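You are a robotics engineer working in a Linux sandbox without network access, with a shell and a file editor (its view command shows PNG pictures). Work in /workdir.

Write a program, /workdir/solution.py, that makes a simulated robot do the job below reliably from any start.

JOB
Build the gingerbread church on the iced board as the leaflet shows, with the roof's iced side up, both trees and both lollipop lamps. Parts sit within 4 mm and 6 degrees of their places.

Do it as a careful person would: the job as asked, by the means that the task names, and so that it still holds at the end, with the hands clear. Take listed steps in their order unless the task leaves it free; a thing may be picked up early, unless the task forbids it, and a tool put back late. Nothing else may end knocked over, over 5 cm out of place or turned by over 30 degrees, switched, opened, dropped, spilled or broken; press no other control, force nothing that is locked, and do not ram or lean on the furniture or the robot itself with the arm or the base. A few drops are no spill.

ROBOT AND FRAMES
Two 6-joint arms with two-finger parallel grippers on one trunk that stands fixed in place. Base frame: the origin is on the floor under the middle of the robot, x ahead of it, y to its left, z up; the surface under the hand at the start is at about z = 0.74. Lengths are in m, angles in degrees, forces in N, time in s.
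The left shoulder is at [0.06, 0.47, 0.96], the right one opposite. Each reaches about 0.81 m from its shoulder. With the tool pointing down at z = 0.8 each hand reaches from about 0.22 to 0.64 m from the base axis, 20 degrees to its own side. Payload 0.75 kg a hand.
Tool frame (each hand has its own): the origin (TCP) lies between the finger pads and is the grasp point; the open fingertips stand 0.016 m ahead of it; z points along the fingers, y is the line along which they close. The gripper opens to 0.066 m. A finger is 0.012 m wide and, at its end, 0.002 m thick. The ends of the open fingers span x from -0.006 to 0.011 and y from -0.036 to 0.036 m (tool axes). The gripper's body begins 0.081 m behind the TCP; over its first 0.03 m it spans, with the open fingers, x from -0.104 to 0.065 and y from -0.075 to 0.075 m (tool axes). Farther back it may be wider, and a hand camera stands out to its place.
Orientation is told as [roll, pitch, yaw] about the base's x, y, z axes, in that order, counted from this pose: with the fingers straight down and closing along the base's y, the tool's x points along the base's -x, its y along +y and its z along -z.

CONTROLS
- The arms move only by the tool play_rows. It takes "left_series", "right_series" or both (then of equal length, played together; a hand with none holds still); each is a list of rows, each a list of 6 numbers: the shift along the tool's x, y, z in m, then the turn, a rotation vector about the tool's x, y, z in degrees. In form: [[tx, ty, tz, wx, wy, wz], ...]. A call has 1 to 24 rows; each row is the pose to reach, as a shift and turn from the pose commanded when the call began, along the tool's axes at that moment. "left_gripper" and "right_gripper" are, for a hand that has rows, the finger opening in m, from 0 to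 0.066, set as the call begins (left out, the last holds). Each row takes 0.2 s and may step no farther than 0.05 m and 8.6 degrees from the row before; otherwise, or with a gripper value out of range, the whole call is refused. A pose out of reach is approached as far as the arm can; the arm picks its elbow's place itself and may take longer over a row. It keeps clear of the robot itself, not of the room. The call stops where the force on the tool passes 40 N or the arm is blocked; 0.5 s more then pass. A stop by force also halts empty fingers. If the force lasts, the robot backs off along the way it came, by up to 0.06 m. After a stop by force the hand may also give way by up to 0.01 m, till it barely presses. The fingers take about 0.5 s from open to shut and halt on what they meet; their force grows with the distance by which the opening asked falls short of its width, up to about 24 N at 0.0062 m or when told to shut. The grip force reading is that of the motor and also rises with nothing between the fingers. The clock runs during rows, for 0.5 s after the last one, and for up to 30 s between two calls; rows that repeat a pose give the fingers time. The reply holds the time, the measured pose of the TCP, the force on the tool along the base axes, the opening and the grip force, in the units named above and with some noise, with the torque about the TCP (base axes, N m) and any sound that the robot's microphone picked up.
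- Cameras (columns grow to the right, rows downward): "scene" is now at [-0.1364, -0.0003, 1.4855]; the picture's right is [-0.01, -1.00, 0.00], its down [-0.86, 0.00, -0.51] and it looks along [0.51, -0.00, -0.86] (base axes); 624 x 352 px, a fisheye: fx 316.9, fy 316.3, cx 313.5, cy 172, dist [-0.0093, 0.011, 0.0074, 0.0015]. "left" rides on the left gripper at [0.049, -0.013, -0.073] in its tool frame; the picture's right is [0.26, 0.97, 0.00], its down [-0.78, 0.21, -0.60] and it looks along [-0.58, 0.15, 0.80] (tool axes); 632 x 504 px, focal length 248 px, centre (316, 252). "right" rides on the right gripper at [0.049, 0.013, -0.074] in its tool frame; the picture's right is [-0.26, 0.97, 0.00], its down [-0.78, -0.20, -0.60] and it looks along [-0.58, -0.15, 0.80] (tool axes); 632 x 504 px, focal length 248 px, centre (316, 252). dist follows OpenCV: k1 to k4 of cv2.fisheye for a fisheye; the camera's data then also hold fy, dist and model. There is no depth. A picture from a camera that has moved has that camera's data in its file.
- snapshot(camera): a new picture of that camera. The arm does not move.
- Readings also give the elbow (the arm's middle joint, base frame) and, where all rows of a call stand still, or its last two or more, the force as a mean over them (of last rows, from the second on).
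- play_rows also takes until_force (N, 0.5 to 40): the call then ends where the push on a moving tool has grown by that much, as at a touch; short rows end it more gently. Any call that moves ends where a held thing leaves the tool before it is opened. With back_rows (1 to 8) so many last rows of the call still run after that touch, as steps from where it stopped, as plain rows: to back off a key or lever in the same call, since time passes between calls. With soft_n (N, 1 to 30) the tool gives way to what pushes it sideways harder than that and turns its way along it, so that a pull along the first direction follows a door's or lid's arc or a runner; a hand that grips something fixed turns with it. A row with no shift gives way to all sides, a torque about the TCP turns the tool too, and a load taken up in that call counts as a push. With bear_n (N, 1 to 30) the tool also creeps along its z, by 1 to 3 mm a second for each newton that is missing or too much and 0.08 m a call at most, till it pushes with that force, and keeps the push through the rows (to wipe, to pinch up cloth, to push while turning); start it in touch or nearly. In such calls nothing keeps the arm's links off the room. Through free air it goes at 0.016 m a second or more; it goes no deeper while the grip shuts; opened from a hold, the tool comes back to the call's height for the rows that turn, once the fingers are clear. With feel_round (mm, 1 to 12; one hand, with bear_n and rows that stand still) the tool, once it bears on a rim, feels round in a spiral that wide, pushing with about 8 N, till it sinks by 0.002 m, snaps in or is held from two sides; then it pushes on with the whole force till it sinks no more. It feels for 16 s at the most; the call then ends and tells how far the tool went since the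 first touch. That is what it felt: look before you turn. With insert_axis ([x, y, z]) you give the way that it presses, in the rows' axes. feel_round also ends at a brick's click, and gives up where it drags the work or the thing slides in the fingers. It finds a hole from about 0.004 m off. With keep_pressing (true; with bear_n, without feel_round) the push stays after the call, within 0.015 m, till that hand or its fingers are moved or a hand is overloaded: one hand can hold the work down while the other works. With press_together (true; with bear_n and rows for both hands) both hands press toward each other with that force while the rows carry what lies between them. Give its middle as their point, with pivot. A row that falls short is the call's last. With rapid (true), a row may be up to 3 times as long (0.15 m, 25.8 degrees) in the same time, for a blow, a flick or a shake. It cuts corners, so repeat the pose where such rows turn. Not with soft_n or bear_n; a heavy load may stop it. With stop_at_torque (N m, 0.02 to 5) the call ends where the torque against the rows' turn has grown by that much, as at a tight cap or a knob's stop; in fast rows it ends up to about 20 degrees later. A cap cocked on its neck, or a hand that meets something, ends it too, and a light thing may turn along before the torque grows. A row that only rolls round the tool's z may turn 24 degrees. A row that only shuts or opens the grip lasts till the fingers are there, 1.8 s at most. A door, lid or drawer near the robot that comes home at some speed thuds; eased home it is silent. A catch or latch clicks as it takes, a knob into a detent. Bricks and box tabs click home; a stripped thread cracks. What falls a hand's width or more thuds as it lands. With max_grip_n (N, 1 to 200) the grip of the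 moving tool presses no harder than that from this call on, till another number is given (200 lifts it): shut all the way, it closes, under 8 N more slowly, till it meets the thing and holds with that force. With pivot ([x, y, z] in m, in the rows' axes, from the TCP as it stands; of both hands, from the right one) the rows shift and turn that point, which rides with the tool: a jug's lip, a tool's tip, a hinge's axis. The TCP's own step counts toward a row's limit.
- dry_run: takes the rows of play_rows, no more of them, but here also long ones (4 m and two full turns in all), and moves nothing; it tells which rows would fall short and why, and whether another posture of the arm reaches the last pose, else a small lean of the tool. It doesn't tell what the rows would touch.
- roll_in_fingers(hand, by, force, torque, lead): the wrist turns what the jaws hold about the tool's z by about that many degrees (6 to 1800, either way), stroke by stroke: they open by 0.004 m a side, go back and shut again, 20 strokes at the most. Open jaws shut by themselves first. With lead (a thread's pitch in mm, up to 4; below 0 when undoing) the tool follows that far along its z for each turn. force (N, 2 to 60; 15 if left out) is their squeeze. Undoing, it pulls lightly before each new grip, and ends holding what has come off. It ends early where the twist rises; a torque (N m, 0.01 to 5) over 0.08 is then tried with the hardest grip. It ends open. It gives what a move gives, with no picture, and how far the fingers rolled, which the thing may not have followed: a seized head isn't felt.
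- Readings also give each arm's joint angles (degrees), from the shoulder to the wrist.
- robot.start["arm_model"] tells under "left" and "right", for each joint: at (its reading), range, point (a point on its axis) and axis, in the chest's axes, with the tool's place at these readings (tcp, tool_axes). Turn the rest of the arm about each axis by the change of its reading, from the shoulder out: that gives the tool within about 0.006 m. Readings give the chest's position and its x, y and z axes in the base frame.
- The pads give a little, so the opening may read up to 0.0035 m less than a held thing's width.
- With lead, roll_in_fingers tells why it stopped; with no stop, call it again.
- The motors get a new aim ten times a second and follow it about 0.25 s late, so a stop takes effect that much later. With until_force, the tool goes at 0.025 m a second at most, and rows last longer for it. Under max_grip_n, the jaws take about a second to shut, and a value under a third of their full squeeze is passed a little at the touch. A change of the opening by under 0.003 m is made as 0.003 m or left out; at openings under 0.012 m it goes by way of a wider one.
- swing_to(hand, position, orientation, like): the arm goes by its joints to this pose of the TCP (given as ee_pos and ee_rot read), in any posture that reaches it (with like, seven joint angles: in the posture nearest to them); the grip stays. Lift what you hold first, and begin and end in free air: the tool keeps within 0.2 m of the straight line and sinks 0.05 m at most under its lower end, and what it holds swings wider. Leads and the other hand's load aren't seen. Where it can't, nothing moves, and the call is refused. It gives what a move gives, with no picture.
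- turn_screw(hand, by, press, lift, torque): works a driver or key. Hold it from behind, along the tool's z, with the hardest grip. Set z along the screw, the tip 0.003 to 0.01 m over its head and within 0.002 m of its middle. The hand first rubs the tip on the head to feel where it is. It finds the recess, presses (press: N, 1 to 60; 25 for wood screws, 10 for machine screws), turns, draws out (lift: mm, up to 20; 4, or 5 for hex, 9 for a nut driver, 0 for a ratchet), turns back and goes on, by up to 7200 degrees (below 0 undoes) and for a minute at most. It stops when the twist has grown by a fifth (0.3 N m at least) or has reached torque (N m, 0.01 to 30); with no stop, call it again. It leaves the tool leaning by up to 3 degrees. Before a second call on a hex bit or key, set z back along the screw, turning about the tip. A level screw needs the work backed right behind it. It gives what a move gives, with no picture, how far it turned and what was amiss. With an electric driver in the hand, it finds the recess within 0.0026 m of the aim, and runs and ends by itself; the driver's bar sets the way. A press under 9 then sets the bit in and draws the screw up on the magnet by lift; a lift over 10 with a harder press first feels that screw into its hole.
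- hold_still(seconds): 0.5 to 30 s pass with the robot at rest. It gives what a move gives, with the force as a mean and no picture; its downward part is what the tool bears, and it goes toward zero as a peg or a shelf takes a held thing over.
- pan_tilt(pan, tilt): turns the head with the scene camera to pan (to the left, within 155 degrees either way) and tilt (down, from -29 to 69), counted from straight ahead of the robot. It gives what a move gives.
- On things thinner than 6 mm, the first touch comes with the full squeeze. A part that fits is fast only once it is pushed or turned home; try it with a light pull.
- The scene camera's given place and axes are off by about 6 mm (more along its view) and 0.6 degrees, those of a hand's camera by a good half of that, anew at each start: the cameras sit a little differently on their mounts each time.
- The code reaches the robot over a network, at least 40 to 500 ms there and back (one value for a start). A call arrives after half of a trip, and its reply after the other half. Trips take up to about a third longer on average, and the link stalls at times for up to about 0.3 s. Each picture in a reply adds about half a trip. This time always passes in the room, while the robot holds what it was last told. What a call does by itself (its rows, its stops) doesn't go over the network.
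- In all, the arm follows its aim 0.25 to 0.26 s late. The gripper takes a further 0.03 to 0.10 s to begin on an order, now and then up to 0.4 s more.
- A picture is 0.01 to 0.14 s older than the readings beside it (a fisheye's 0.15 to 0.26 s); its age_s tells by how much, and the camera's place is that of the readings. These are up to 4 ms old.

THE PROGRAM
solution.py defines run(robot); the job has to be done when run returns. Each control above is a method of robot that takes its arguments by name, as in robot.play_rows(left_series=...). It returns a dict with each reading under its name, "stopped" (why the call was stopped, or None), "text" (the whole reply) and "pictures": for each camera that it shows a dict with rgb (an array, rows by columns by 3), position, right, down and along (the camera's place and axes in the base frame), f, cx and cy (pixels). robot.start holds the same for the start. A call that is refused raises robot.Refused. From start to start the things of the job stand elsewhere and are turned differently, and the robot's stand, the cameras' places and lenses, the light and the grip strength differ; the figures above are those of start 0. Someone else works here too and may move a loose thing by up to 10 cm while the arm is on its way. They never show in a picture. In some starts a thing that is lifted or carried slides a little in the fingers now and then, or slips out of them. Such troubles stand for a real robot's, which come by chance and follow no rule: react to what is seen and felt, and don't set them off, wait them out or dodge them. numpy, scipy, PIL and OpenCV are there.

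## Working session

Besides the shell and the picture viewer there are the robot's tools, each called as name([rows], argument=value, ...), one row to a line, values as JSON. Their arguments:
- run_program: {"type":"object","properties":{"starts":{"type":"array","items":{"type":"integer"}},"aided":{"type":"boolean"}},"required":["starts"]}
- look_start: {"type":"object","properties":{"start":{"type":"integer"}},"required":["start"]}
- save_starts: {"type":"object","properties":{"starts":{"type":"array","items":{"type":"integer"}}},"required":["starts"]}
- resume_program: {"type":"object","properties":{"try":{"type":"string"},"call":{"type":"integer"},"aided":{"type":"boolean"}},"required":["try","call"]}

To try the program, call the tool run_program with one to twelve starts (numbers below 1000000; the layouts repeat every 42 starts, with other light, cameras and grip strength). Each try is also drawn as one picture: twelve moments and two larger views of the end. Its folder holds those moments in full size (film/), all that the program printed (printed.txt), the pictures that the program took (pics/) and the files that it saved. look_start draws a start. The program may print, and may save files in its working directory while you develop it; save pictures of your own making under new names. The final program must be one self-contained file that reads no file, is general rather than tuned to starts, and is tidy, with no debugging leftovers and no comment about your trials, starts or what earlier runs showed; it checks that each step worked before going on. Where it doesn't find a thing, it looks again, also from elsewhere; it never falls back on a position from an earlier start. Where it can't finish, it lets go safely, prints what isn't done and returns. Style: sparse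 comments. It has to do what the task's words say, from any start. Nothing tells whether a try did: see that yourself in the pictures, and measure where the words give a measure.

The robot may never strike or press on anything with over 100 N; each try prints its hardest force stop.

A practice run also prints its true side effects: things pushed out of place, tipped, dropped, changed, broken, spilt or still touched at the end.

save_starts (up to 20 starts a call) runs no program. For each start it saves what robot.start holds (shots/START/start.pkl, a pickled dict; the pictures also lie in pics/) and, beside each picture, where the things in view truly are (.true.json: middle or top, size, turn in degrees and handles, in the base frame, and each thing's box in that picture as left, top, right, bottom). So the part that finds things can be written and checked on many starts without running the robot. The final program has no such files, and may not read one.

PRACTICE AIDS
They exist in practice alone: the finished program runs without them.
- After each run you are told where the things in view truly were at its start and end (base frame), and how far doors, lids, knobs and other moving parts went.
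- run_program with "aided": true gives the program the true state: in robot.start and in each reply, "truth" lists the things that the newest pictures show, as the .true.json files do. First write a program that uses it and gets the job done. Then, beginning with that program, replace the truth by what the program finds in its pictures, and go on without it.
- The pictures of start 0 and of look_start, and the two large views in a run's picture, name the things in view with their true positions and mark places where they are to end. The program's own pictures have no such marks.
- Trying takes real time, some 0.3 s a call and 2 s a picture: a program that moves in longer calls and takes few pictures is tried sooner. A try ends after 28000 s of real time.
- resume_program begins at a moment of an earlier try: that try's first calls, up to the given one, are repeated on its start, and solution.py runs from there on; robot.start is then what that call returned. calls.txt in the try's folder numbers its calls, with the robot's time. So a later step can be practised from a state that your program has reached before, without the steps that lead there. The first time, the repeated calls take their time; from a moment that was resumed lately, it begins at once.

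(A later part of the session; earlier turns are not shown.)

```bash
cd /workdir && wc -l src/*.py && cat src/a_base.py src/b_shapes.py
```

```text
   280 src/a_base.py
   120 src/b_shapes.py
   165 src/c_edges.py
    60 src/d_kin.py
   228 src/e_world.py
   152 src/f_hand.py
    97 src/g_routes.py
   185 src/h_sight.py
   289 src/i_plan.py
   429 src/j_work.py
  2005 total
"""Builds the gingerbread church: model-based vision, a two-arm grasp planner and a joint-space servo."""
import contextlib
import functools
import itertools

import cv2
import numpy as np
from scipy.linalg import block_diag
from scipy.sparse.csgraph import shortest_path
from scipy.spatial.transform import Rotation

DEG, MM = np.pi / 180, 1e-3
EYE = np.eye(4)
SIDES = ('left', 'right')
TABLE = 0.74


class Failed(Exception):
    """A step did not work."""


# ---------------------------------------------------------------- poses

def shift(x=0.0, y=0.0, z=0.0):
    """Translation, in mm."""
    T = np.eye(4)
    T[:3, 3] = x * MM, y * MM, z * MM
    return T


def turn(axis, degrees):
    i, j = {'x': (1, 2), 'y': (2, 0), 'z': (0, 1)}[axis]
    T = np.eye(4)
    T[i, i] = T[j, j] = np.cos(degrees * DEG)
    T[j, i] = np.sin(degrees * DEG)
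    T[i, j] = -T[j, i]
    return T


def pose(R, p):
    T = np.eye(4)
    T[:3, :3], T[:3, 3] = R, p
    return T


def moved(T, offset):
    return pose(T[:3, :3], T[:3, 3] + offset)


def inv(T):
    return pose(T[:3, :3].T, -T[:3, :3].T @ T[:3, 3])


def expm(d):
    return pose(cv2.Rodrigues(np.array(d[:3], float))[0], d[3:])


def logm(T):
    return np.r_[Rotation.from_matrix(T[:3, :3]).as_rotvec(), T[:3, 3]]


def apply(T, X):
    return X @ T[:3, :3].T + T[:3, 3]


def norm(v):
    return np.linalg.norm(v, axis=-1)


def unit(v):
    return v / np.maximum(norm(v), 1e-12)[..., None]


def dot(a, b):
    return np.einsum('...i,...i', a, b)


def share(weights):
    return np.divide(weights, np.sum(weights))


def adjoint(T):
    """Maps a twist (turn, shift) in the frame T to the base frame."""
    A = np.zeros((6, 6))
    A[:3, :3] = A[3:, 3:] = T[:3, :3]
    A[3:, :3] = np.cross(T[:3, 3], T[:3, :3].T).T
    return A


def apart(A, B):
    """Distance in mm and angle in degrees between two poses."""
    cosine = (np.sum(A[:3, :3] * B[:3, :3]) - 1) / 2
    return norm(A[:3, 3] - B[:3, 3]) / MM, np.arccos(np.clip(cosine, -1, 1)) / DEG


def heading(T):
    return np.arctan2(T[1, 0], T[0, 0]) / DEG


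# ---------------------------------------------------------------- shapes

BROWN, GREEN, WHITE, YELLOW, WAFFLE, BLUE, WOOD, BLACK, RED, ANY = range(10)
SMOOTH, SHARP = 0, 1
PLANES = 14


class Shape:
    """Convex solids (for sight lines and clearance) and sample points on their edges. Built in mm."""

    def __init__(self):
        self.samples, self.solids = [], []

    def add_solid(self, normals, corners, hue, at):
        normals, corners = unit(np.array(normals, float)) @ at[:3, :3].T, apply(at, np.array(corners) * MM)
        planes = np.c_[normals, (corners @ normals.T).max(0)]
        middle = (corners.min(0) + corners.max(0)) / 2
        self.solids.append((np.resize(planes, (PLANES, 4)), np.r_[middle, norm(corners - middle).max()], hue, corners))

    def add_samples(self, points, along, n1, n2, hue, kind, at, bevel=0.0):
        vectors = [np.broadcast_to(v, points.shape) @ at[:3, :3].T for v in (along, n1, n2)]
        self.samples.append(np.c_[apply(at, points * MM), *vectors, np.tile([bevel * MM, hue, kind], (len(points), 1))])

    def add_edge(self, a, b, n1, n2, hue, at, bevel=0.0, step=2.0):
        a, b, n1, n2 = (np.array(v, float) for v in (a, b, n1, n2))
        count = int((norm(b - a) - 0.73) / step)
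        if count:
            inset = bevel * (n1 + n2) / max(1 + n1 @ n2, 0.3)
            points = a + np.outer((np.arange(count) + 0.8) / (count + 0.6), b - a) - inset
            self.add_samples(points, unit(b - a), n1, n2, hue, SHARP, at, bevel)

    def plate(self, outline, thick, hue, at=EYE, bevel=0.4, step=2.0):
        """A counter-clockwise outline in x and z, extruded along y."""
        P = np.insert(np.array(outline, float), 1, 0, axis=1)
        Q = np.roll(P, -1, 0)
        out = unit(np.cross([0, 1, 0], Q - P))
        half = np.array([0, thick / 2, 0])
        for k in range(len(P)):
            for s in (1, -1):
                self.add_edge(P[k] + s * half, Q[k] + s * half, out[k], (0, s, 0), hue, at, bevel, step)
            if np.cross(out[k - 1], out[k])[1] < -0.3:
                self.add_edge(P[k] - half, P[k] + half, out[k - 1], out[k], hue, at, bevel, step / 2)
        levels = np.unique(P[:, 2].round(2))
        for low, high in zip(levels, levels[1:]):
            ks = [k for k in range(len(P)) if (P[k, 2] - (low + high) / 2) * (Q[k, 2] - (low + high) / 2) < 0]
            ends = {k: [P[k] + (Q[k] - P[k]) * (z - P[k, 2]) / (Q[k, 2] - P[k, 2]) for z in (low, high)] for k in ks}
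            ks.sort(key=lambda k: ends[k][0][0] + ends[k][1][0])
            for a, b in zip(ks[::2], ks[1::2]):
                normals = [out[a], out[b], (0, 1, 0), (0, -1, 0), (0, 0, 1), (0, 0, -1)]
                self.add_solid(normals, [c + s * half for c in ends[a] + ends[b] for s in (1, -1)], hue, at)
        return self

    def box(self, size, hue, at=EYE, **more):
        """Stands on the origin of `at`."""
        x, y, z = size
        return self.plate([(-x / 2, 0), (x / 2, 0), (x / 2, z), (-x / 2, z)], y, hue, at, **more)

    def taper(self, sections, hue, at=EYE):
        """Solids between rectangles (z, x0, x1, y0, y1), without edge samples."""
        for a, b in zip(sections, sections[1:]):
            dz, dx0, dx1, dy0, dy1 = np.subtract(b, a) / (b[0] - a[0])
            normals = [(-1, 0, dx0), (1, 0, -dx1), (0, -1, dy0), (0, 1, -dy1), (0, 0, 1), (0, 0, -1)]
            self.add_solid(normals, [(x, y, s[0]) for s in (a, b) for x in s[1:3] for y in s[3:]], hue, at)
        return self

    def lathe(self, profile, hue, at=EYE, step=2.0, solid=True):
        """Points (radius, z), from the bottom outward and up, spun about z."""
        P = np.array(profile, float)
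        d = np.diff(P, axis=0)
        out = unit(np.c_[d[:, 1], -d[:, 0]])

        def spun(r, z, count):
            a = np.arange(count) * 2 * np.pi / count
            return np.c_[r * np.cos(a), r * np.sin(a), np.full(count, z)]

        for k in range(len(d)):
            if abs(out[k, 0]) > 0.1:
                count = max(1, int(norm(d[k]) / step + 0.03))
                for t in (np.arange(count) + 0.5) / count:
                    n = spun(*out[k], 24)
                    self.add_samples(spun(*(P[k] + t * d[k]), 24), n, n, n, hue, SMOOTH, at)
            if solid and d[k, 1] > 0:
                corners = np.r_[spun(*P[k], 12), spun(*P[k + 1], 12)]
                self.add_solid(np.r_[spun(*out[k], 24)[1::2], [(0, 0, 1), (0, 0, -1)]], corners, hue, at)
            if k and out[k - 1, 0] * out[k, 1] - out[k - 1, 1] * out[k, 0] > 0.45:
                count = max(12, int(2 * np.pi * P[k, 0] / step))
                along = np.cross([0, 0, 1], spun(1, 0, count))
                self.add_samples(spun(*P[k], count), along, spun(*out[k - 1], count), spun(*out[k], count), hue, SHARP, at)
        return self

    def bead(self, radii, hue, at):
        k = np.arange(130) + 0.5
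        z = 1 - k / 65
        ball = np.c_[np.sqrt(1 - z * z) * np.cos(2.39996 * k), np.sqrt(1 - z * z) * np.sin(2.39996 * k), z]
        n = unit(ball / radii)
        self.add_samples(ball * radii, n, n, n, hue, SMOOTH, at)
        normals = np.r_[np.eye(3), -np.eye(3), list(itertools.product((1, -1), repeat=3))] / radii
        self.add_solid(normals, ball * radii * 0.88, hue, at)
        return self

    def done(self):
        self.planes, self.balls, self.solid_hue = (np.array([s[k] for s in self.solids]) for k in range(3))
        self.corners = np.concatenate([s[3] for s in self.solids])
        S = np.concatenate(self.samples) if self.samples else np.zeros((0, 15))
        S = S[self.distance(S[:, :3]) + S[:, 12] > -0.15 * MM]
        self.points, self.along, self.n1, self.n2 = S[:, 0:3], S[:, 3:6], S[:, 6:9], S[:, 9:12]
        self.bevel, self.hue, self.kind = S[:, 12], S[:, 13].astype(int), S[:, 14].astype(int)
        self.middle = (self.corners.min(0) + self.corners.max(0)) / 2
        self.radius = norm(self.corners - self.middle).max()
        grid = 12 * MM * np.stack(np.meshgrid(range(-6, 7), range(-3, 4), range(11)), -1).reshape(-1, 3)
        sparse = self.points[np.unique((self.points / (4 * MM)).round(), axis=0, return_index=True)[1]]
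        self.skin = np.insert(np.r_[sparse, grid[self.distance(grid) < -MM]], 3, 0, axis=1)
        rng = np.random.default_rng(0)
        k = rng.choice(len(self.balls), 80, p=share(self.balls[:, 3]))
        self.core = np.array([rng.dirichlet(np.full(len(self.solids[j][3]), 0.2)) @ self.solids[j][3] for j in k])
        self.core_hue = self.solid_hue[k]
        return self

    def distance(self, X, reach=12 * MM):
        """Signed distance of points from the solids (never overestimated), capped at `reach`."""
        result = np.broadcast_to(reach, len(X)).copy()
        if len(X):
            centres, radii = self.balls[:, :3], self.balls[:, 3]
            k = np.nonzero(norm(centres - np.clip(centres, X.min(0), X.max(0))) < radii + result.max())[0]
            near = dot(X, X)[:, None] - 2 * X @ centres[k].T + dot(centres[k], centres[k])
            i, j = np.nonzero(near < (radii[k] + result[:, None]) ** 2)
            planes = self.planes[k[j]]
            np.minimum.at(result, i, (np.einsum('ijk,ik->ij', planes[..., :3], X[i]) - planes[..., 3]).max(1, initial=-1))
        return result

    def clearance(self, skin, T=EYE, reach=25):
        """The least distance in mm between the solids and a skin at the pose T."""
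        return (self.distance(apply(T, skin[:, :3]), reach * MM + skin[:, 3]) - skin[:, 3]).min() / MM


class Obstacles(Shape):
    """The solids of several placed shapes."""

    def __init__(self, placed):
        super().__init__()
        planes = [s.planes[..., :3] @ T[:3, :3].T for s, T in placed]
        self.planes = np.concatenate([np.dstack([n, s.planes[..., 3] + n @ T[:3, 3]]) for n, (s, T) in zip(planes, placed)])
        self.balls = np.concatenate([placed_skin(s.balls, T) for s, T in placed])


def placed_skin(skin, T):
    return np.c_[apply(T, skin[:, :3]), skin[:, 3]]


class Scenery:
    """Shapes at given poses, as seen from one eye point."""

    def __init__(self, placed, eye):
        self.placed = placed
        self.normals = np.concatenate([s.planes[..., :3] @ T[:3, :3].T for s, T in placed]).astype(np.float32)
        self.heights = np.concatenate([s.planes[..., 3] - s.planes[..., :3] @ apply(inv(T), eye) for s, T in placed])
        self.heights = self.heights.astype(np.float32)
        self.centres = np.concatenate([apply(T, s.balls[:, :3]) for s, T in placed]) - eye
        radii = np.concatenate([s.balls[:, 3] for s, _ in placed])
        tangent = dot(self.centres, self.centres) - radii ** 2
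        self.cone = np.where(tangent > 0, np.sqrt(np.abs(tangent)), -9).astype(np.float32)
        self.hue = np.r_[np.concatenate([s.solid_hue for s, _ in placed]), ANY]
        self.backdrop = (radii > 150 * MM) & (self.hue[:-1] != BLACK)
        self.owner = np.r_[np.concatenate([np.full(len(s.balls), k) for k, (s, _) in enumerate(placed)]), -1]

    def owner_of(self, shape, T):
        return next((k for k, (s, at) in enumerate(self.placed) if s is shape and np.allclose(at, T)), -2)

    def cast(self, rays):
        """Depth and index of the first solid along each unit ray (-1 for none). Slabs hide nothing that lies on them."""
        rays = rays.astype(np.float32)
        i, j = np.nonzero(rays @ self.centres.T.astype(np.float32) > self.cone)
        rate = dot(self.normals[j], rays[i, None])
        t = self.heights[j] / np.where(rate == 0, 1e-9, rate)
        enter, leave = np.where(rate < 0, t, -9).max(1, initial=-9), np.where(rate < 0, 9, t).min(1, initial=9)
        hit = np.nonzero((enter < leave) & (enter > 0))[0]
        enter += 30 * MM * self.backdrop[j]
        hit = hit[np.argsort(-enter[hit])]
        depth, solid = np.full(len(rays), 9.0), np.full(len(rays), -1)
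        depth[i[hit]], solid[i[hit]] = enter[hit], j[hit]
        return depth, solid


# ---------------------------------------------------------------- the kit (mm; plates stand on their origin, along x)

def mirrored(half):
    return half + [(-x, z) for x, z in half[::-1] if x]


def cookie(half, hue=BROWN):
    return Shape().plate(mirrored(half), 5.85, hue).done()


TIERS = [(25.9, 0), (25.9, 9.5), (18, 26), (21.8, 26), (13.4, 44), (16.4, 44)]
GABLE_U, NAVE_U, TOWER_U, AXIS_V = (-8.9, 101.1), 46.1, -73.9, 31.3
TREE_U, LAMP_U, FRONT_V = (21.1, 99.1), (-108.9, -50.9), -66.7
RACK_PITCH = (0, 66, 134, 200)


def board_shape():
    s = Shape().box((280, 215, 10), BLUE, shift(z=-10))
    s.samples = []
    channels = [(shift(u, AXIS_V) @ turn('z', 90), np.arange(-4, 5) * 7.08, 66.7) for u in GABLE_U]
    channels += [(shift(TOWER_U + u, AXIS_V) @ turn('z', 90), np.arange(-1.5, 2) * 6.9, 37.75) for u in (-20, 20)]
    channels += [(shift(u, FRONT_V), (-18.3, -10.7, 10.7, 18.3), 29.7) for u in TREE_U]
    for (at, beads, stop), e in itertools.product(channels, (1, -1)):
        s.bead((3.1, 5.15, 6), WHITE, at @ shift(e * stop, 0, 1.9))
        for x in beads:
            s.bead((4.67, 3.14, 6.1), WHITE, at @ shift(x, e * 6.6, 1.7))
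    for u in LAMP_U:
        s.lathe([(9, 0), (9, 12.7), (4, 12.7)], WHITE, shift(u, FRONT_V))
    return s.done()


def tray_shape(x0, x1, y0, y1, racks, holders, cradles=()):
    s = Shape().box((x1 - x0, y1 - y0, 8), WOOD, shift((x0 + x1) / 2, (y0 + y1) / 2, -8))
    s.samples = []
    for (x, y, height), e in itertools.product(racks, (1, -1)):
        s.box((44.5, 5.6, height), WOOD, shift(x, y + e * 6.6), step=3)
    for x, y, radius, height in holders:
        s.lathe([(radius, 0), (radius, height), (4, height)], WOOD, shift(x, y))
    for x, y in cradles:
        s.box((8, 24, 12), WOOD, shift(x, y), step=30)
    return s.done()


def cap_shape():
    s = Shape().box((58, 58, 5), BROWN).box((32, 32, 6), BROWN, shift(z=-6))
    a = np.linspace(-45, 225, 19) * DEG
    s.lathe(np.c_[23.5 + 3.3 * np.cos(a), 8.3 + 4.7 * np.sin(a)], WHITE, solid=False)
    for k in range(12):
        corners = list(itertools.product((-2.2, 2.2), (-6, 6), (5, 11)))
        s.add_solid(np.r_[np.eye(3), -np.eye(3)], corners, WHITE, turn('z', 30 * k) @ shift(23.2))
    return s.done()


SHAPES = {
    'gable': cookie([(63, 0), (63, 61.7), (60.5, 64.2), (54.3, 57.6), (43.7, 68), (43.7, 33.6), (36.3, 33.6), (36.3, 75.5),
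                     (0, 111.8)]),
    'nave wall': cookie([(51.3, 0), (51.3, 34.5), (58.7, 34.5), (58.7, 0), (69.9, 0), (69.9, 65.8)]),
    'lower tower wall': cookie([(33.9, 0), (33.9, 124.9), (23.7, 124.9), (23.7, 62), (16.3, 62), (16.3, 124.9)]),
    'upper tower wall': cookie([(16.3, 0), (16.3, 63), (23.7, 63), (23.7, 0), (33.9, 0), (33.9, 124.9)]),
    'roof panel': cookie([(72.9, 0), (72.9, 73.9)]),
    'lower tree half': cookie(TIERS + [(8, 61.7), (3.7, 61.7), (3.7, 33.6)], GREEN),
    'upper tree half': cookie([(3.7, 34.5), (3.7, 0)] + TIERS + [(0, 73.7)], GREEN),
    'cap': cap_shape(),
    'candy cane': Shape().lathe([(0, -65), (5.9, -65), (5.9, 65), (0, 65)], RED).done(),
    'spire': Shape().lathe([(0, 0), (19.6, 0), (19.6, 12.5), (8.8, 67.5)], WAFFLE)
                    .lathe([(0, 67.5), (8.5, 67.5), (8.5, 80.5), (4, 80.5)], WHITE).done(),
    'cross': Shape().plate(mirrored([(4.1, 0), (4.1, 19.3), (13.8, 19.3), (13.8, 27.6), (4.1, 27.6), (4.1, 37.7)]), 6.3,
                           YELLOW, step=1.5).done(),
    'lollipop': Shape().lathe([(0, 0), (2.05, 0), (2.05, 48)], WHITE)
                       .lathe([(0, 48), (4.9, 48), (8.9, 52), (8.9, 64), (4, 69), (0, 69)], YELLOW, step=1.5).done(),
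    'board': board_shape(),
    'left tray': tray_shape(-247, 79.6, -30, 230, [(0, y, 11.3) for y in RACK_PITCH] + [(-170, y, 11.3) for y in (134, 200)],
                            [(-210, 0, 10, 20), (-145, 0, 10, 20)], [(-215, 66), (-125, 66)]),
    'right tray': tray_shape(-280, 44.6, -230, 30, [(x, -y, h) for y in RACK_PITCH for x, h in ((0, 20.3), (-115, 11.4))],
                             [(-230, -185, 9.5, 12)]),
}


# ---------------------------------------------------------------- the robot (mm; sections z, x0, x1, y0, y1)

FINGER = [(-76, -20, 20, 5, 29), (-52, -28, 31, 5, 29), (-40, -25, 22, 3, 27), (0, -8, 12, 0, 9), (15.7, -1.5, 8.5, 0, 2.6)]
PALM = [[(-112, -23, 23, -77, 77), (-73, -23, 23, -77, 77)], [(-96, 23, 66, -17, 17), (-76, 23, 66, -17, 17)],
        [(-140, -116, -20, -32, 32), (-90, -104, -20, -28, 28)], [(-205, -32, 32, -32, 32), (-112, -50, 36, -34, 34)]]


def robot_part(*stacks):
    """A shape with a skin of points (x, y, z, padding) for clearance checks, denser toward the fingertips."""
    s, skin = Shape(), []
    for sections in stacks:
        s.taper(sections, BLACK)
        z, table = sections[-1][0], np.array(sections, float)
        while z >= sections[0][0]:
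            gap = 4.5 if -12 < z < 20 else 9 if -70 < z < 20 else 20
            x0, x1, y0, y1 = (np.interp(z, table[:, 0], table[:, k]) for k in range(1, 5))
            xs, ys = (np.linspace(a, b, int(np.ceil((b - a) / gap)) + 1) for a, b in ((x0, x1), (y0, y1)))
            skin += [(x, y, z, 0.45 * (gap - 4.5)) for x in xs for y in ys if x in (x0, x1) or y in (y0, y1) or z == table[-1, 0]]
            z -= gap
    s.done().skin = np.array(skin) * MM
    return s


def link_part(start, end, radius):
    s = Shape().taper([(p[1], p[0] - radius, p[0] + radius, -radius, radius) for p in (start, end)], BLACK).done()
    s.skin = np.array([(x, 0, z, 1.25 * radius) for x, z in np.linspace(start, end, 9)]) * MM
    return s


FINGERS = robot_part(FINGER), robot_part([(z, x0, x1, -y1, -y0) for z, x0, x1, y0, y1 in FINGER])
PALM_SHAPE, UPPER_ARM_SHAPE, FOREARM_SHAPE = robot_part(*PALM), link_part((0, 0), (10, 320), 32), link_part((0, -10), (0, 315), 30)


def gripper(tool, opening):
    return [(PALM_SHAPE, tool), (FINGERS[0], tool @ shift(y=opening / 2)), (FINGERS[1], tool @ shift(y=-opening / 2))]


@functools.cache
def gripper_skin(opening):
    return np.concatenate([placed_skin(s.skin, T) for s, T in gripper(EYE, opening)])
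```

```bash
cd /workdir && cat src/c_edges.py src/d_kin.py src/e_world.py
```

```text
# ---------------------------------------------------------------- edges in a picture

# Per hue: log(red/green) and log(blue/green), their spreads, and the correlation between them.
CHROMA = np.array([[0.53, -0.42, 0.10, 0.17, -0.6], [-0.40, -0.62, 0.18, 0.17, 0.0], [0.055, -0.095, 0.04, 0.055, -0.7],
                   [0.31, -1.65, 0.08, 0.45, -0.3], [0.42, -0.80, 0.055, 0.13, -0.6], [-0.06, 0.03, 0.03, 0.04, -0.6],
                   [0.21, -0.36, 0.045, 0.09, -0.8], [0.12, -0.16, 0.15, 0.15, 0.0], [1.00, -0.12, 0.30, 0.15, 0.0],
                   [0.00, 0.00, 9.00, 9.00, 0.0]], np.float32)
WOOD_RGB = np.array([172.0, 142, 102.5])


def likeness(rgb, hue):
    """How well colours match a hue, from 0 to 1."""
    L = np.log(rgb + 6)
    c = CHROMA[hue]
    u, v = (L[..., 0] - L[..., 1] - c[..., 0]) / c[..., 2], (L[..., 2] - L[..., 1] - c[..., 1]) / c[..., 3]
    miss = (u * u - 2 * c[..., 4] * u * v + v * v) / (1 - c[..., 4] ** 2)
    top = np.maximum(np.maximum(rgb[..., 0], rgb[..., 1]), rgb[..., 2])
    return np.where(hue == BLACK, np.clip((95 - top) / 35, 0, 1), np.clip((top - 18) / 25, 0, 1)) / (1 + (miss / 5) ** 2)


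def stripes(hue):
    return [hue, np.where(hue == RED, WHITE, hue)] if np.any(hue == RED) else [hue]


class Picture:
    """A colour-balanced pinhole picture; a fisheye's is straightened."""

    def __init__(self, data, gains):
        rgb = data['rgb'].astype(np.float32) * gains.astype(np.float32)
        self.f, self.centre = data['f'], np.array([data['cx'], data['cy']]) - 0.5
        if data.get('model') == 'fisheye':
            lens = np.array([[self.f, 0, self.centre[0]], [0, data['fy'], self.centre[1]], [0, 0, 1]])
            self.f, self.centre = 380.0, np.array([480.0, 240.0])
            flat = np.array([[self.f, 0, self.centre[0]], [0, self.f, self.centre[1]], [0, 0, 1]])
            maps = cv2.fisheye.initUndistortRectifyMap(lens, np.array(data['dist']), np.eye(3), flat, (960, 480), cv2.CV_32F)
            rgb = cv2.remap(rgb, *maps, cv2.INTER_LINEAR)
        self.rgb = cv2.GaussianBlur(rgb, (0, 0), 0.7)
        self.size = np.array(self.rgb.shape[1::-1])
        self.maps = {}

    def balance(self, camera):
        """The gains that give the table top its usual colour."""
        top = np.stack(np.meshgrid(np.arange(0.3, 0.65, 0.006), np.arange(-0.45, 0.55, 0.006), [TABLE]), -1)
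        pixels = self.pixels(camera, top.reshape(-1, 3))
        L = np.log(self.colours(pixels[:, None])[self.shows(pixels), 0] + 6)
        L, wood = L[L.max(1) > 4.4], np.log(WOOD_RGB + 6)
        found = wood
        for radius in (0.2, 0.12, 0.08, 0.06):
            off = L - found
            near = np.hypot(1.5 * (off[:, 0] - off[:, 1]), off[:, 2] - off[:, 1]) < radius
            if near.sum() < 200:
                return np.ones(3)
            found = np.median(L[near] - L[near, 1:2], axis=0) + np.median(L[near, 1])
        return WOOD_RGB / (np.exp(found) - 6)

    def pixels(self, camera, X):
        Y = apply(inv(camera), X)
        return Y[..., :2] / np.maximum(Y[..., 2:], 1e-3) * self.f + self.centre

    def rays(self, camera, pixels):
        return unit(np.insert((pixels - self.centre) / self.f, 2, 1, axis=-1)) @ camera[:3, :3].T

    def shows(self, pixels, border=5):
        return ((pixels > border) & (pixels < self.size - border)).all(-1)

    def colours(self, pixels):
        return cv2.remap(self.rgb, pixels.astype(np.float32), None, cv2.INTER_LINEAR, borderMode=cv2.BORDER_REPLICATE)

    def hue_map(self, hue, blur=0):
        if (hue, blur) not in self.maps:
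            self.maps[hue, blur] = (cv2.GaussianBlur(self.hue_map(hue), (0, 0), blur) if blur else
                                    np.max([likeness(self.rgb, h) for h in stripes(hue)], axis=0).astype(np.float32))
        return self.maps[hue, blur]

    def hue_at(self, pixels, hues, blur):
        """Likeness to the hues (one per column) at the pixels."""
        result = np.zeros(pixels.shape[:2], np.float32)
        for hue in set(hues.tolist()):
            at = np.ascontiguousarray(pixels[:, hues == hue], np.float32)
            result[:, hues == hue] = cv2.remap(self.hue_map(hue, blur), at, None, cv2.INTER_LINEAR)
        return result

    def sweep(self, camera, points, hues, T, spans, steps, blur):
        """Slides and turns coloured points over a level grid (x, y, yaw) around the pose T; returns the best fit."""
        x, y, yaws = (np.arange(-(span // step), span // step + 1) * step for span, step in zip(spans, steps))
        slides = np.stack(np.meshgrid(x, y, [0]), -1).reshape(-1, 3) * MM
        best = -1, T
        for yaw in yaws:
            turned = pose((turn('z', yaw) @ T)[:3, :3], T[:3, 3])
            scores = self.hue_at(self.pixels(camera, apply(turned, points) + slides[:, None]), hues, blur).mean(1)
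            if scores.max() > best[0]:
                best = scores.max(), moved(turned, slides[scores.argmax()])
        return best


class Outline:
    """The edge samples of one placed shape that a camera should see, with the hues expected beside them."""

    def __init__(self, shape, T, picture, camera, scenery):
        eye, R = apply(inv(T), camera[:3, 3]), T[:3, :3]
        sight = unit(shape.points - eye)
        f1, f2 = dot(shape.n1, sight), dot(shape.n2, sight)
        sharp = shape.kind == SHARP
        crease = sharp & (np.maximum(f1, f2) < -0.02)
        k = np.nonzero(np.where(sharp, np.minimum(f1, f2) < 0, np.abs(f1) < 0.131))[0]
        sight, sharp, crease, bulge = sight[k], sharp[k, None], crease[k], unit(shape.n1[k] + shape.n2[k])
        across = np.where(sharp, np.cross(shape.along[k], sight), bulge - sight * f1[k, None])
        facing = norm(across) > 0.2
        across = unit(across) * np.where(dot(across, bulge) < 0, -1, 1)[:, None]
        X = apply(T, shape.points[k] + shape.bevel[k, None] * np.where(crease[:, None], bulge, across))
        across = across @ R.T
        pixels = picture.pixels(camera, X)
        normal = across @ camera[:3, :2]
        scale = picture.f / np.maximum((X - camera[:3, 3]) @ camera[:3, 2], 1e-3) / norm(normal)
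        normal = unit(normal)
        ok = np.nonzero(facing & picture.shows(pixels))[0]
        cell = np.c_[pixels[ok] / 2.5, normal[ok] * 1.2].round().astype(int) @ [1, 300, 90000, 450000]
        ok = ok[np.unique(cell, return_index=True)[1]]
        self.in_view = len(ok)
        offsets = np.array([0, -2.2, 2.2, -4, 4])[:, None, None]
        depth, solid = scenery.cast(picture.rays(camera, pixels[ok] + offsets * normal[ok]).reshape(-1, 3))
        depth, hues = depth.reshape(5, -1) - norm(X[ok] - camera[:3, 3]), scenery.hue[solid].reshape(5, -1)
        owner = scenery.owner[solid].reshape(5, -1)
        hidden = (depth < -1.5 * MM) & (owner != scenery.owner_of(shape, T))
        clear = (depth[0] > -1.5 * MM) & ~hidden[:3].any(0) & ~(hidden & (hues == BLACK)).any(0)
        clear &= ~crease[ok] | (hues[1] == hues[2])
        ok = ok[clear]
        self.index, self.X, self.across, self.scale = k[ok], X[ok], across[ok], scale[ok]
        self.pixels, self.normal, self.crease = pixels[ok], normal[ok], crease[ok]
        self.hue = shape.hue[self.index]
        self.behind = np.where(self.crease, self.hue, hues[2, clear])
        self.jacobian = np.c_[np.cross(self.X, self.across), self.across] * self.scale[:, None]
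        # Samples on one straight edge share their error, so they count for less.
        off_line = np.abs(self.normal @ self.pixels.T - dot(self.normal, self.pixels)[:, None])
        alike = ((self.normal @ self.normal.T > 0.97) & (off_line < 1.2)).sum(1)
        self.trust = np.where(self.crease, 0.3, 1) / (1 + 0.12 * alike)

    def search(self, picture, span):
        """Finds colour steps along each normal: their offsets in pixels and how well they fit."""
        steps = np.arange(-span - 2, span + 3)
        C = picture.colours(self.pixels[:, None] + steps[:, None] * self.normal[:, None])
        slope = norm(C[:, 2:] - C[:, :-2])
        before, peak, after = slope[:, :-2], slope[:, 1:-1], slope[:, 2:]
        self.offsets = steps[2:-2] + np.clip(0.5 * (before - after) / np.minimum(before - 2 * peak + after, -1e-6), -0.5, 0.5)
        contrast = np.maximum(peak - 4, 0) / (norm(C[:, 2:-2]) + 30)
        like = np.array([likeness(C, hue[:, None]) for hue in stripes(self.hue)])
        inside, outside, distinct = like[..., :-4], like[..., 4:], (self.behind != self.hue)[:, None]
        fit = np.max((0.03 + inside) * np.where(distinct, 1.05 - outside, 0.05 + 0.5 * outside), axis=0)
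        black = likeness(C, BLACK)
        fit *= 1.02 - black[:, 4:] * (self.behind != BLACK)[:, None]
        dark = np.maximum(np.clip((48 - C[:, span].max(1)) / 15, 0, 1), black[:, span + 4] * (self.behind != BLACK))
        self.plausible = np.maximum(dark, ~distinct[:, 0] * np.maximum(inside[0, :, span], black[:, span]))
        self.scores = ((peak > before) & (peak >= after)) * contrast / (contrast + 0.06) * fit

    def match(self, predicted, sigma):
        """Soft assignment: the offset each sample should move by, and its weight."""
        W = self.scores * np.exp(-0.5 * ((self.offsets - predicted[:, None]) / np.reshape(sigma, (-1, 1))) ** 2)
        total = W.sum(1) + 1e-9
        return (W * self.offsets).sum(1) / total, total / (total + 0.12)

    def quality(self):
        """How much of the outline was found, from 0 to 1; an edge in the dark or before its own hue need not show."""
        return np.average(np.maximum(self.weight, 0.5 * self.plausible), weights=np.where(self.behind == self.hue, 0.25, 1))


# ---------------------------------------------------------------- arm kinematics

SHOULDER = {'left': np.array([0.06, 0.47, 0.96]), 'right': np.array([0.06, -0.47, 0.96])}
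READING_SIGN = {'left': np.array([-1, 1, 1, -1, 1, -1]), 'right': np.ones(6)}
LOWEST, HIGHEST = np.array([-150, -95, 20, -168, 12, -168]) * DEG, np.array([150, 66, 172, 168, 121, 168]) * DEG
UPPER_ARM, BEND, FOREARM, WRIST = np.hypot(0.05955, 0.3), np.arctan2(0.05955, 0.3), 0.3, 0.1997
DOWN = np.diag([-1.0, 1, -1, 1])


def links(side, q):
    """The frame of each joint; the last one is the tool."""
    a = q / DEG
    waist = moved(turn('z', a[0]), SHOULDER[side])
    shoulder = waist @ turn('y', a[1])
    elbow = shoulder @ shift(59.55, 0, 300) @ turn('y', a[2])
    roll = elbow @ shift(z=FOREARM / MM) @ turn('z', a[3])
    wrist = roll @ turn('y', a[4])
    return waist, shoulder, elbow, roll, wrist, wrist @ turn('z', a[5]) @ shift(z=WRIST / MM)


def forward(side, q):
    return links(side, q)[-1]


def joint_twists(side, q):
    return np.array([adjoint(T)[:, k] for T, k in zip(links(side, q), (2, 1, 1, 2, 1, 2))]).T


def weight_torques(side, q):
    """What the weights of upper arm, forearm and hand put on each joint, in kg m."""
    frames, twists = links(side, q), joint_twists(side, q)
    masses = (1, 0.8, (0.03, 0, 0.2)), (2, 0.8, (0, 0, 0.17)), (5, 1, (-0.015, 0, -0.11))
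    return sum(mass * (np.arange(6) <= k) * (np.cross(twists[:3].T, apply(frames[k], np.array(at)))[:, 2] + twists[5])
               for k, mass, at in masses)


def inverse(side, T):
    """Joint angles for tool poses (any leading shape), and the margin in degrees to the nearest limit."""
    w = T[..., :3, 3] - WRIST * T[..., :3, 2] - SHOULDER[side]
    waist = np.arctan2(w[..., 1], w[..., 0])
    cosine = (dot(w, w) - UPPER_ARM ** 2 - FOREARM ** 2) / (2 * UPPER_ARM * FOREARM)
    fold = np.arccos(np.clip(cosine, -1, 1))
    slope = np.arctan2(norm(w[..., :2]), w[..., 2]) - np.arctan2(FOREARM * np.sin(fold), UPPER_ARM + FOREARM * np.cos(fold))
    c, s, cp, sp = np.cos(waist), np.sin(waist), np.cos(slope + fold), np.sin(slope + fold)
    M = np.stack([c * cp, s * cp, -sp, -s, c, 0 * c, c * sp, s * sp, cp], -1).reshape(c.shape + (3, 3)) @ T[..., :3, :3]
    q = np.stack([waist, slope - BEND, fold + BEND, np.arctan2(M[..., 1, 2], M[..., 0, 2]),
                  np.arccos(np.clip(M[..., 2, 2], -1, 1)), np.arctan2(M[..., 2, 1], -M[..., 2, 0])], -1)
    return q, np.minimum(q - LOWEST, HIGHEST - q).min(-1) / DEG - 100 * np.maximum(cosine - 1, 0)


def read_tool(reply, side):
    roll, pitch, yaw = reply[side + '_ee_rot']
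    return moved(turn('z', yaw) @ turn('y', pitch) @ turn('x', roll) @ DOWN, reply[side + '_ee_pos'])


def read_camera(data):
    u, _, v = np.linalg.svd(np.array([data['right'], data['down'], data['along']]).T)
    return pose(u @ v, data['position'])


# ---------------------------------------------------------------- the estimate of where everything is

def spread(degrees, mm):
    return np.r_[np.ones(3) * degrees * DEG, np.ones(3) * mm * MM]


def level(degrees, mm, tilt=0.05, height=0.1):
    """The spread of a thing that rests on a level top."""
    return spread((tilt, tilt, degrees), (mm, mm, height))


def sight_error(body, eye):
    """The covariance that one picture leaves at best: little across the line of sight, more along it."""
    ray, radius, A = body.middle - eye[:3, 3], body.shape.radius, adjoint(moved(EYE, body.middle))
    depth, along = 0.2 * MM * min(norm(ray) / radius, 6), np.outer(unit(ray), unit(ray))
    tilt = depth / max(radius, 50 * MM)
    return A @ (block_diag(tilt ** 2 * (np.eye(3) - along), depth ** 2 * along) + np.diag(spread(0.08, 0.12) ** 2)) @ A.T


class Body:
    """Something with a pose relative to its parent, and six places in the world's covariance."""

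    def __init__(self, world, kind, parent, local, sigma, shape=None):
        self.kind, self.parent, self.local, self.shape = kind, parent, local, shape or SHAPES.get(kind)
        self.slot = slice(6 * len(world.bodies), 6 * len(world.bodies) + 6)
        self.known, self.fit, self.seen, self.strikes = True, 0.0, 0, 0
        world.bodies.append(self)
        world.P = np.pad(world.P, (0, 6))
        world.loosen(self, sigma)

    @property
    def pose(self):
        return self.parent.pose @ self.local if self.parent else self.local

    @property
    def middle(self):
        return apply(self.pose, self.shape.middle)

    def twists(self):
        return adjoint(self.pose)

    def nudged(self, local, step):
        return local @ expm(step)


class Joints(Body):
    """The tool pose as read, corrected by an offset per joint (kept in `local`)."""

    def __init__(self, world, side):
        super().__init__(world, 'joints', None, np.zeros(6), np.repeat([0.9, 3.5], 3) * DEG)
        self.side, self.q = side, np.zeros(6)

    @property
    def pose(self):
        return forward(self.side, self.q + self.local)

    def twists(self):
        return joint_twists(self.side, self.q + self.local)

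    def nudged(self, local, step):
        return local + step


class World:
    """A Kalman filter over all poses, updated by fitting the shapes' edges to pictures."""

    FAIR, GOOD = 0.35, 0.5

    def __init__(self):
        self.bodies, self.hands, self.P = [], [], np.zeros((0, 0))

    def loosen(self, body, sigma, frame=None):
        """Adds a spread, given in the body's own axes or in those of the pose `frame`."""
        A = np.diag(sigma) if frame is None else adjoint(inv(body.pose) @ frame) * sigma
        self.P[body.slot, body.slot] += A @ A.T

    def save(self):
        return self.P.copy(), [(b.parent, b.local, b.known) for b in self.bodies]

    def load(self, saved):
        self.P = saved[0].copy()
        for b, state in zip(self.bodies, saved[1]):
            b.parent, b.local, b.known = state

    def attach(self, body, parent, T, sigma, frame=None):
        """Forgets what was known of the body and puts it at the pose T."""
        body.parent, body.local, body.known = parent, inv(parent.pose) @ T if parent else T, True
        self.P[body.slot], self.P[:, body.slot] = 0, 0
        self.loosen(body, sigma, frame)

    def fade(self, body, keep, sigma):
        body.local = expm(keep * logm(body.local))
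        self.P[body.slot] *= keep
        self.P[:, body.slot] *= keep
        self.loosen(body, sigma * np.sqrt(1 - keep ** 2))

    def jacobian(self, body):
        J = np.zeros((6, len(self.P)))
        while body:
            J[:, body.slot], body = body.twists(), body.parent
        return J

    def covariance(self, body, seen_from):
        """Of the body's pose relative to another body, in its own axes."""
        J = adjoint(inv(body.pose)) @ (self.jacobian(body) - self.jacobian(seen_from))
        return J @ self.P @ J.T

    def placed(self, without=()):
        return [(b.shape, b.pose) for b in self.bodies if b.shape and b.known and b not in without]

    def scenery(self, eye):
        robot = [(s, T) for hand in self.hands for s, T in hand.placed() if s is not PALM_SHAPE or apart(T, eye)[0] > 120]
        return Scenery(self.placed() + robot, eye[:3, 3])

    def outlines(self, picture, camera, bodies, span):
        eye = camera.pose
        scenery = self.scenery(eye)
        found = {b: Outline(b.shape, b.pose, picture, eye, scenery) for b in bodies}
        found = {b: o for b, o in found.items() if len(o.hue) >= 10}
        for o in found.values() if span else ():
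            o.search(picture, span)
        return found

    def doubt(self, body, camera, outline):
        """How far, in pixels, the outline may lie from where it is expected."""
        J = outline.jacobian @ (self.jacobian(body) - self.jacobian(camera))
        return np.percentile(np.sqrt(np.abs(dot(J @ self.P, J))), 90)

    def absorb(self, picture, camera, bodies):
        """Updates by the sure bodies first, then by the others, leaving out those that don't fit."""
        for b in self.bodies:
            b.fit, b.seen = 0.0, 0
        waiting = [b for b in bodies if b.known]
        while found := self.outlines(picture, camera, waiting, 0):
            sure, saved = [b for b, o in found.items() if self.doubt(b, camera, o) < 3.5], self.save()
            group, least = (sure, self.FAIR) if sure else (list(found), self.GOOD - 0.05)
            guess = None if sure else self.coarse_step(picture, camera, group)
            while group:
                self.update(picture, camera, group, guess=guess)
                if all(b.fit > least for b in group):
                    break
                self.load(saved)
                group = [b for b in group if b.fit > least]
            waiting = [b for b in found if b not in (sure or group or found)]

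    def agreement(self):
        """How well the last picture fitted as a whole."""
        return sum(b.fit * b.seen for b in self.bodies) / (sum(b.seen for b in self.bodies) + 10)

    def overlap(self, body, T):
        """How deep, in mm, the body at the pose T would be in its parent or in what else stands on that."""
        others = [b for b in self.bodies if body.parent in (b, b.parent) and b is not body and b.shape and b.known]
        return -min((min(b.shape.clearance(body.shape.skin, inv(b.pose) @ T, 1), body.shape.clearance(b.shape.skin, inv(T) @ b.pose, 1))
                     for b in others if body.parent), default=0)

    def refit(self, picture, camera, body, sigma, frame):
        """Looks farther afield for a body that doesn't fit; keeps the result only if it is possible and clearly better."""
        saved, before = self.save(), (body.fit, body.seen)
        for scale in (0.4, 1, 2):
            self.loosen(body, scale * sigma, frame)
            self.update(picture, camera, [body], guess=self.coarse_step(picture, camera, [body]))
            if body.fit > max(self.GOOD, before[0] + 0.12) and body.seen > 0.5 * before[1] and self.overlap(body, body.pose) < 1.6:
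                return
            self.load(saved)
        body.fit, body.seen = before

    def update(self, picture, camera, bodies, spans=(7, 3), guess=None):
        """Fits the bodies' edges; `guess` is a first step for the whole state. Returns the outlines used."""
        before = [b.local for b in self.bodies]
        step, P, found = np.zeros(len(self.P)) if guess is None else guess, self.P, {}
        for span in spans:
            self.restore(before, step)
            found = self.outlines(picture, camera, bodies, span)
            if not found:
                break
            G = np.concatenate([self.jacobian(b) - self.jacobian(camera) for b in found])
            prior, start = G @ self.P @ G.T, (G @ step).reshape(-1, 6)
            blocks = [slice(6 * k, 6 * k + 6) for k in range(len(found))]
            widths = []
            for (b, o), k in zip(found.items(), blocks):
                prior[k, k] += sight_error(b, camera.pose)
                widths.append(np.clip(1.5 * np.sqrt(dot(o.jacobian @ prior[k, k], o.jacobian)), 0.9, span / 2))
            twist = start
            for relax in (1, 1, 0.7, 0.5, 0.35, 0.2, 0) if span > 3 else (1, 0.5, 0, 0):
                H, g = np.zeros_like(prior), np.zeros(len(prior))
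                for (b, o), k, width, t, t0 in zip(found.items(), blocks, widths, twist, start):
                    sigma = 0.9 + relax * (width - 0.9)
                    target, o.weight = o.match(o.jacobian @ (t - t0), sigma)
                    weighted = o.jacobian.T * (o.weight * o.trust / sigma ** 2)
                    H[k, k], g[k] = weighted @ o.jacobian, weighted @ (target + o.jacobian @ t0)
                gain = np.linalg.solve(np.eye(len(g)) + H @ prior, np.c_[g, H])
                twist = (prior @ gain[:, 0]).reshape(-1, 6)
            PG = self.P @ G.T
            step, P = PG @ gain[:, 0], self.P - PG @ gain[:, 1:] @ PG.T
        self.restore(before, step)
        self.P = (P + P.T) / 2
        for b in bodies:
            b.fit, b.seen = (found[b].quality(), len(found[b].hue)) if b in found else (0.0, 0)
        return found

    def restore(self, locals_, step):
        for b, local in zip(self.bodies, locals_):
            b.local = b.nudged(local, step[b.slot])

    def coarse_step(self, picture, camera, bodies):
        """Draws states from the spread and homes in on those in which the outlines have their hues inside only."""
        found, rng = self.outlines(picture, camera, bodies, 0), np.random.default_rng(0)
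        samples = [(b, o, k) for b, o in found.items() for k in np.nonzero(o.behind != o.hue)[0]]
        if len(samples) < 10:
            return None
        samples = [samples[k] for k in rng.choice(len(samples), 260, p=share([len(o.hue) ** -0.5 for _, o, _ in samples]))]
        X, normal, hue = (np.array([getattr(o, name)[k] for _, o, k in samples]) for name in ('X', 'normal', 'hue'))
        values, vectors = np.linalg.eigh(self.P)
        root = vectors * np.sqrt(np.maximum(values, 0))
        twists = {b: ((self.jacobian(b) - self.jacobian(camera)) @ root).T for b in found}
        moves = np.concatenate([np.cross(twists[b][:, :3], o.X[k]) + twists[b][:, 3:] for b, o, k in samples], axis=1)
        modes = np.linalg.eigh(moves @ moves.T)[1][:, -min(6 * len(found), 9):].T
        moves, best = (modes @ moves).astype(np.float32), np.zeros((1, len(modes)))
        wide = int(np.clip(max(self.doubt(b, camera, o) for b, o in found.items()) / 5, 2.5, 6))
        for scale, blur, count in ((1.2, wide + 0.5, 700 * wide), (0.4, wide + 0.5, 400 * wide), (0.25, 2.5, 800),
                                   (0.15, 1.5, 600), (0.08, 1.5, 400), (0.05, 1, 300)):
            z = np.r_[best, best[rng.integers(len(best), size=count)] + scale * rng.standard_normal((count, len(modes)))]
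            pixels, out = picture.pixels(camera.pose, X + (z @ moves).reshape(len(z), -1, 3)), (1 + 0.6 * blur) * normal
            score = picture.hue_at(pixels - out, hue, blur) - picture.hue_at(pixels + out, hue, blur)
            best = z[np.argsort(0.002 * dot(z, z) - score.mean(1))[:12]]
        return root @ (best[0] @ modes)
```

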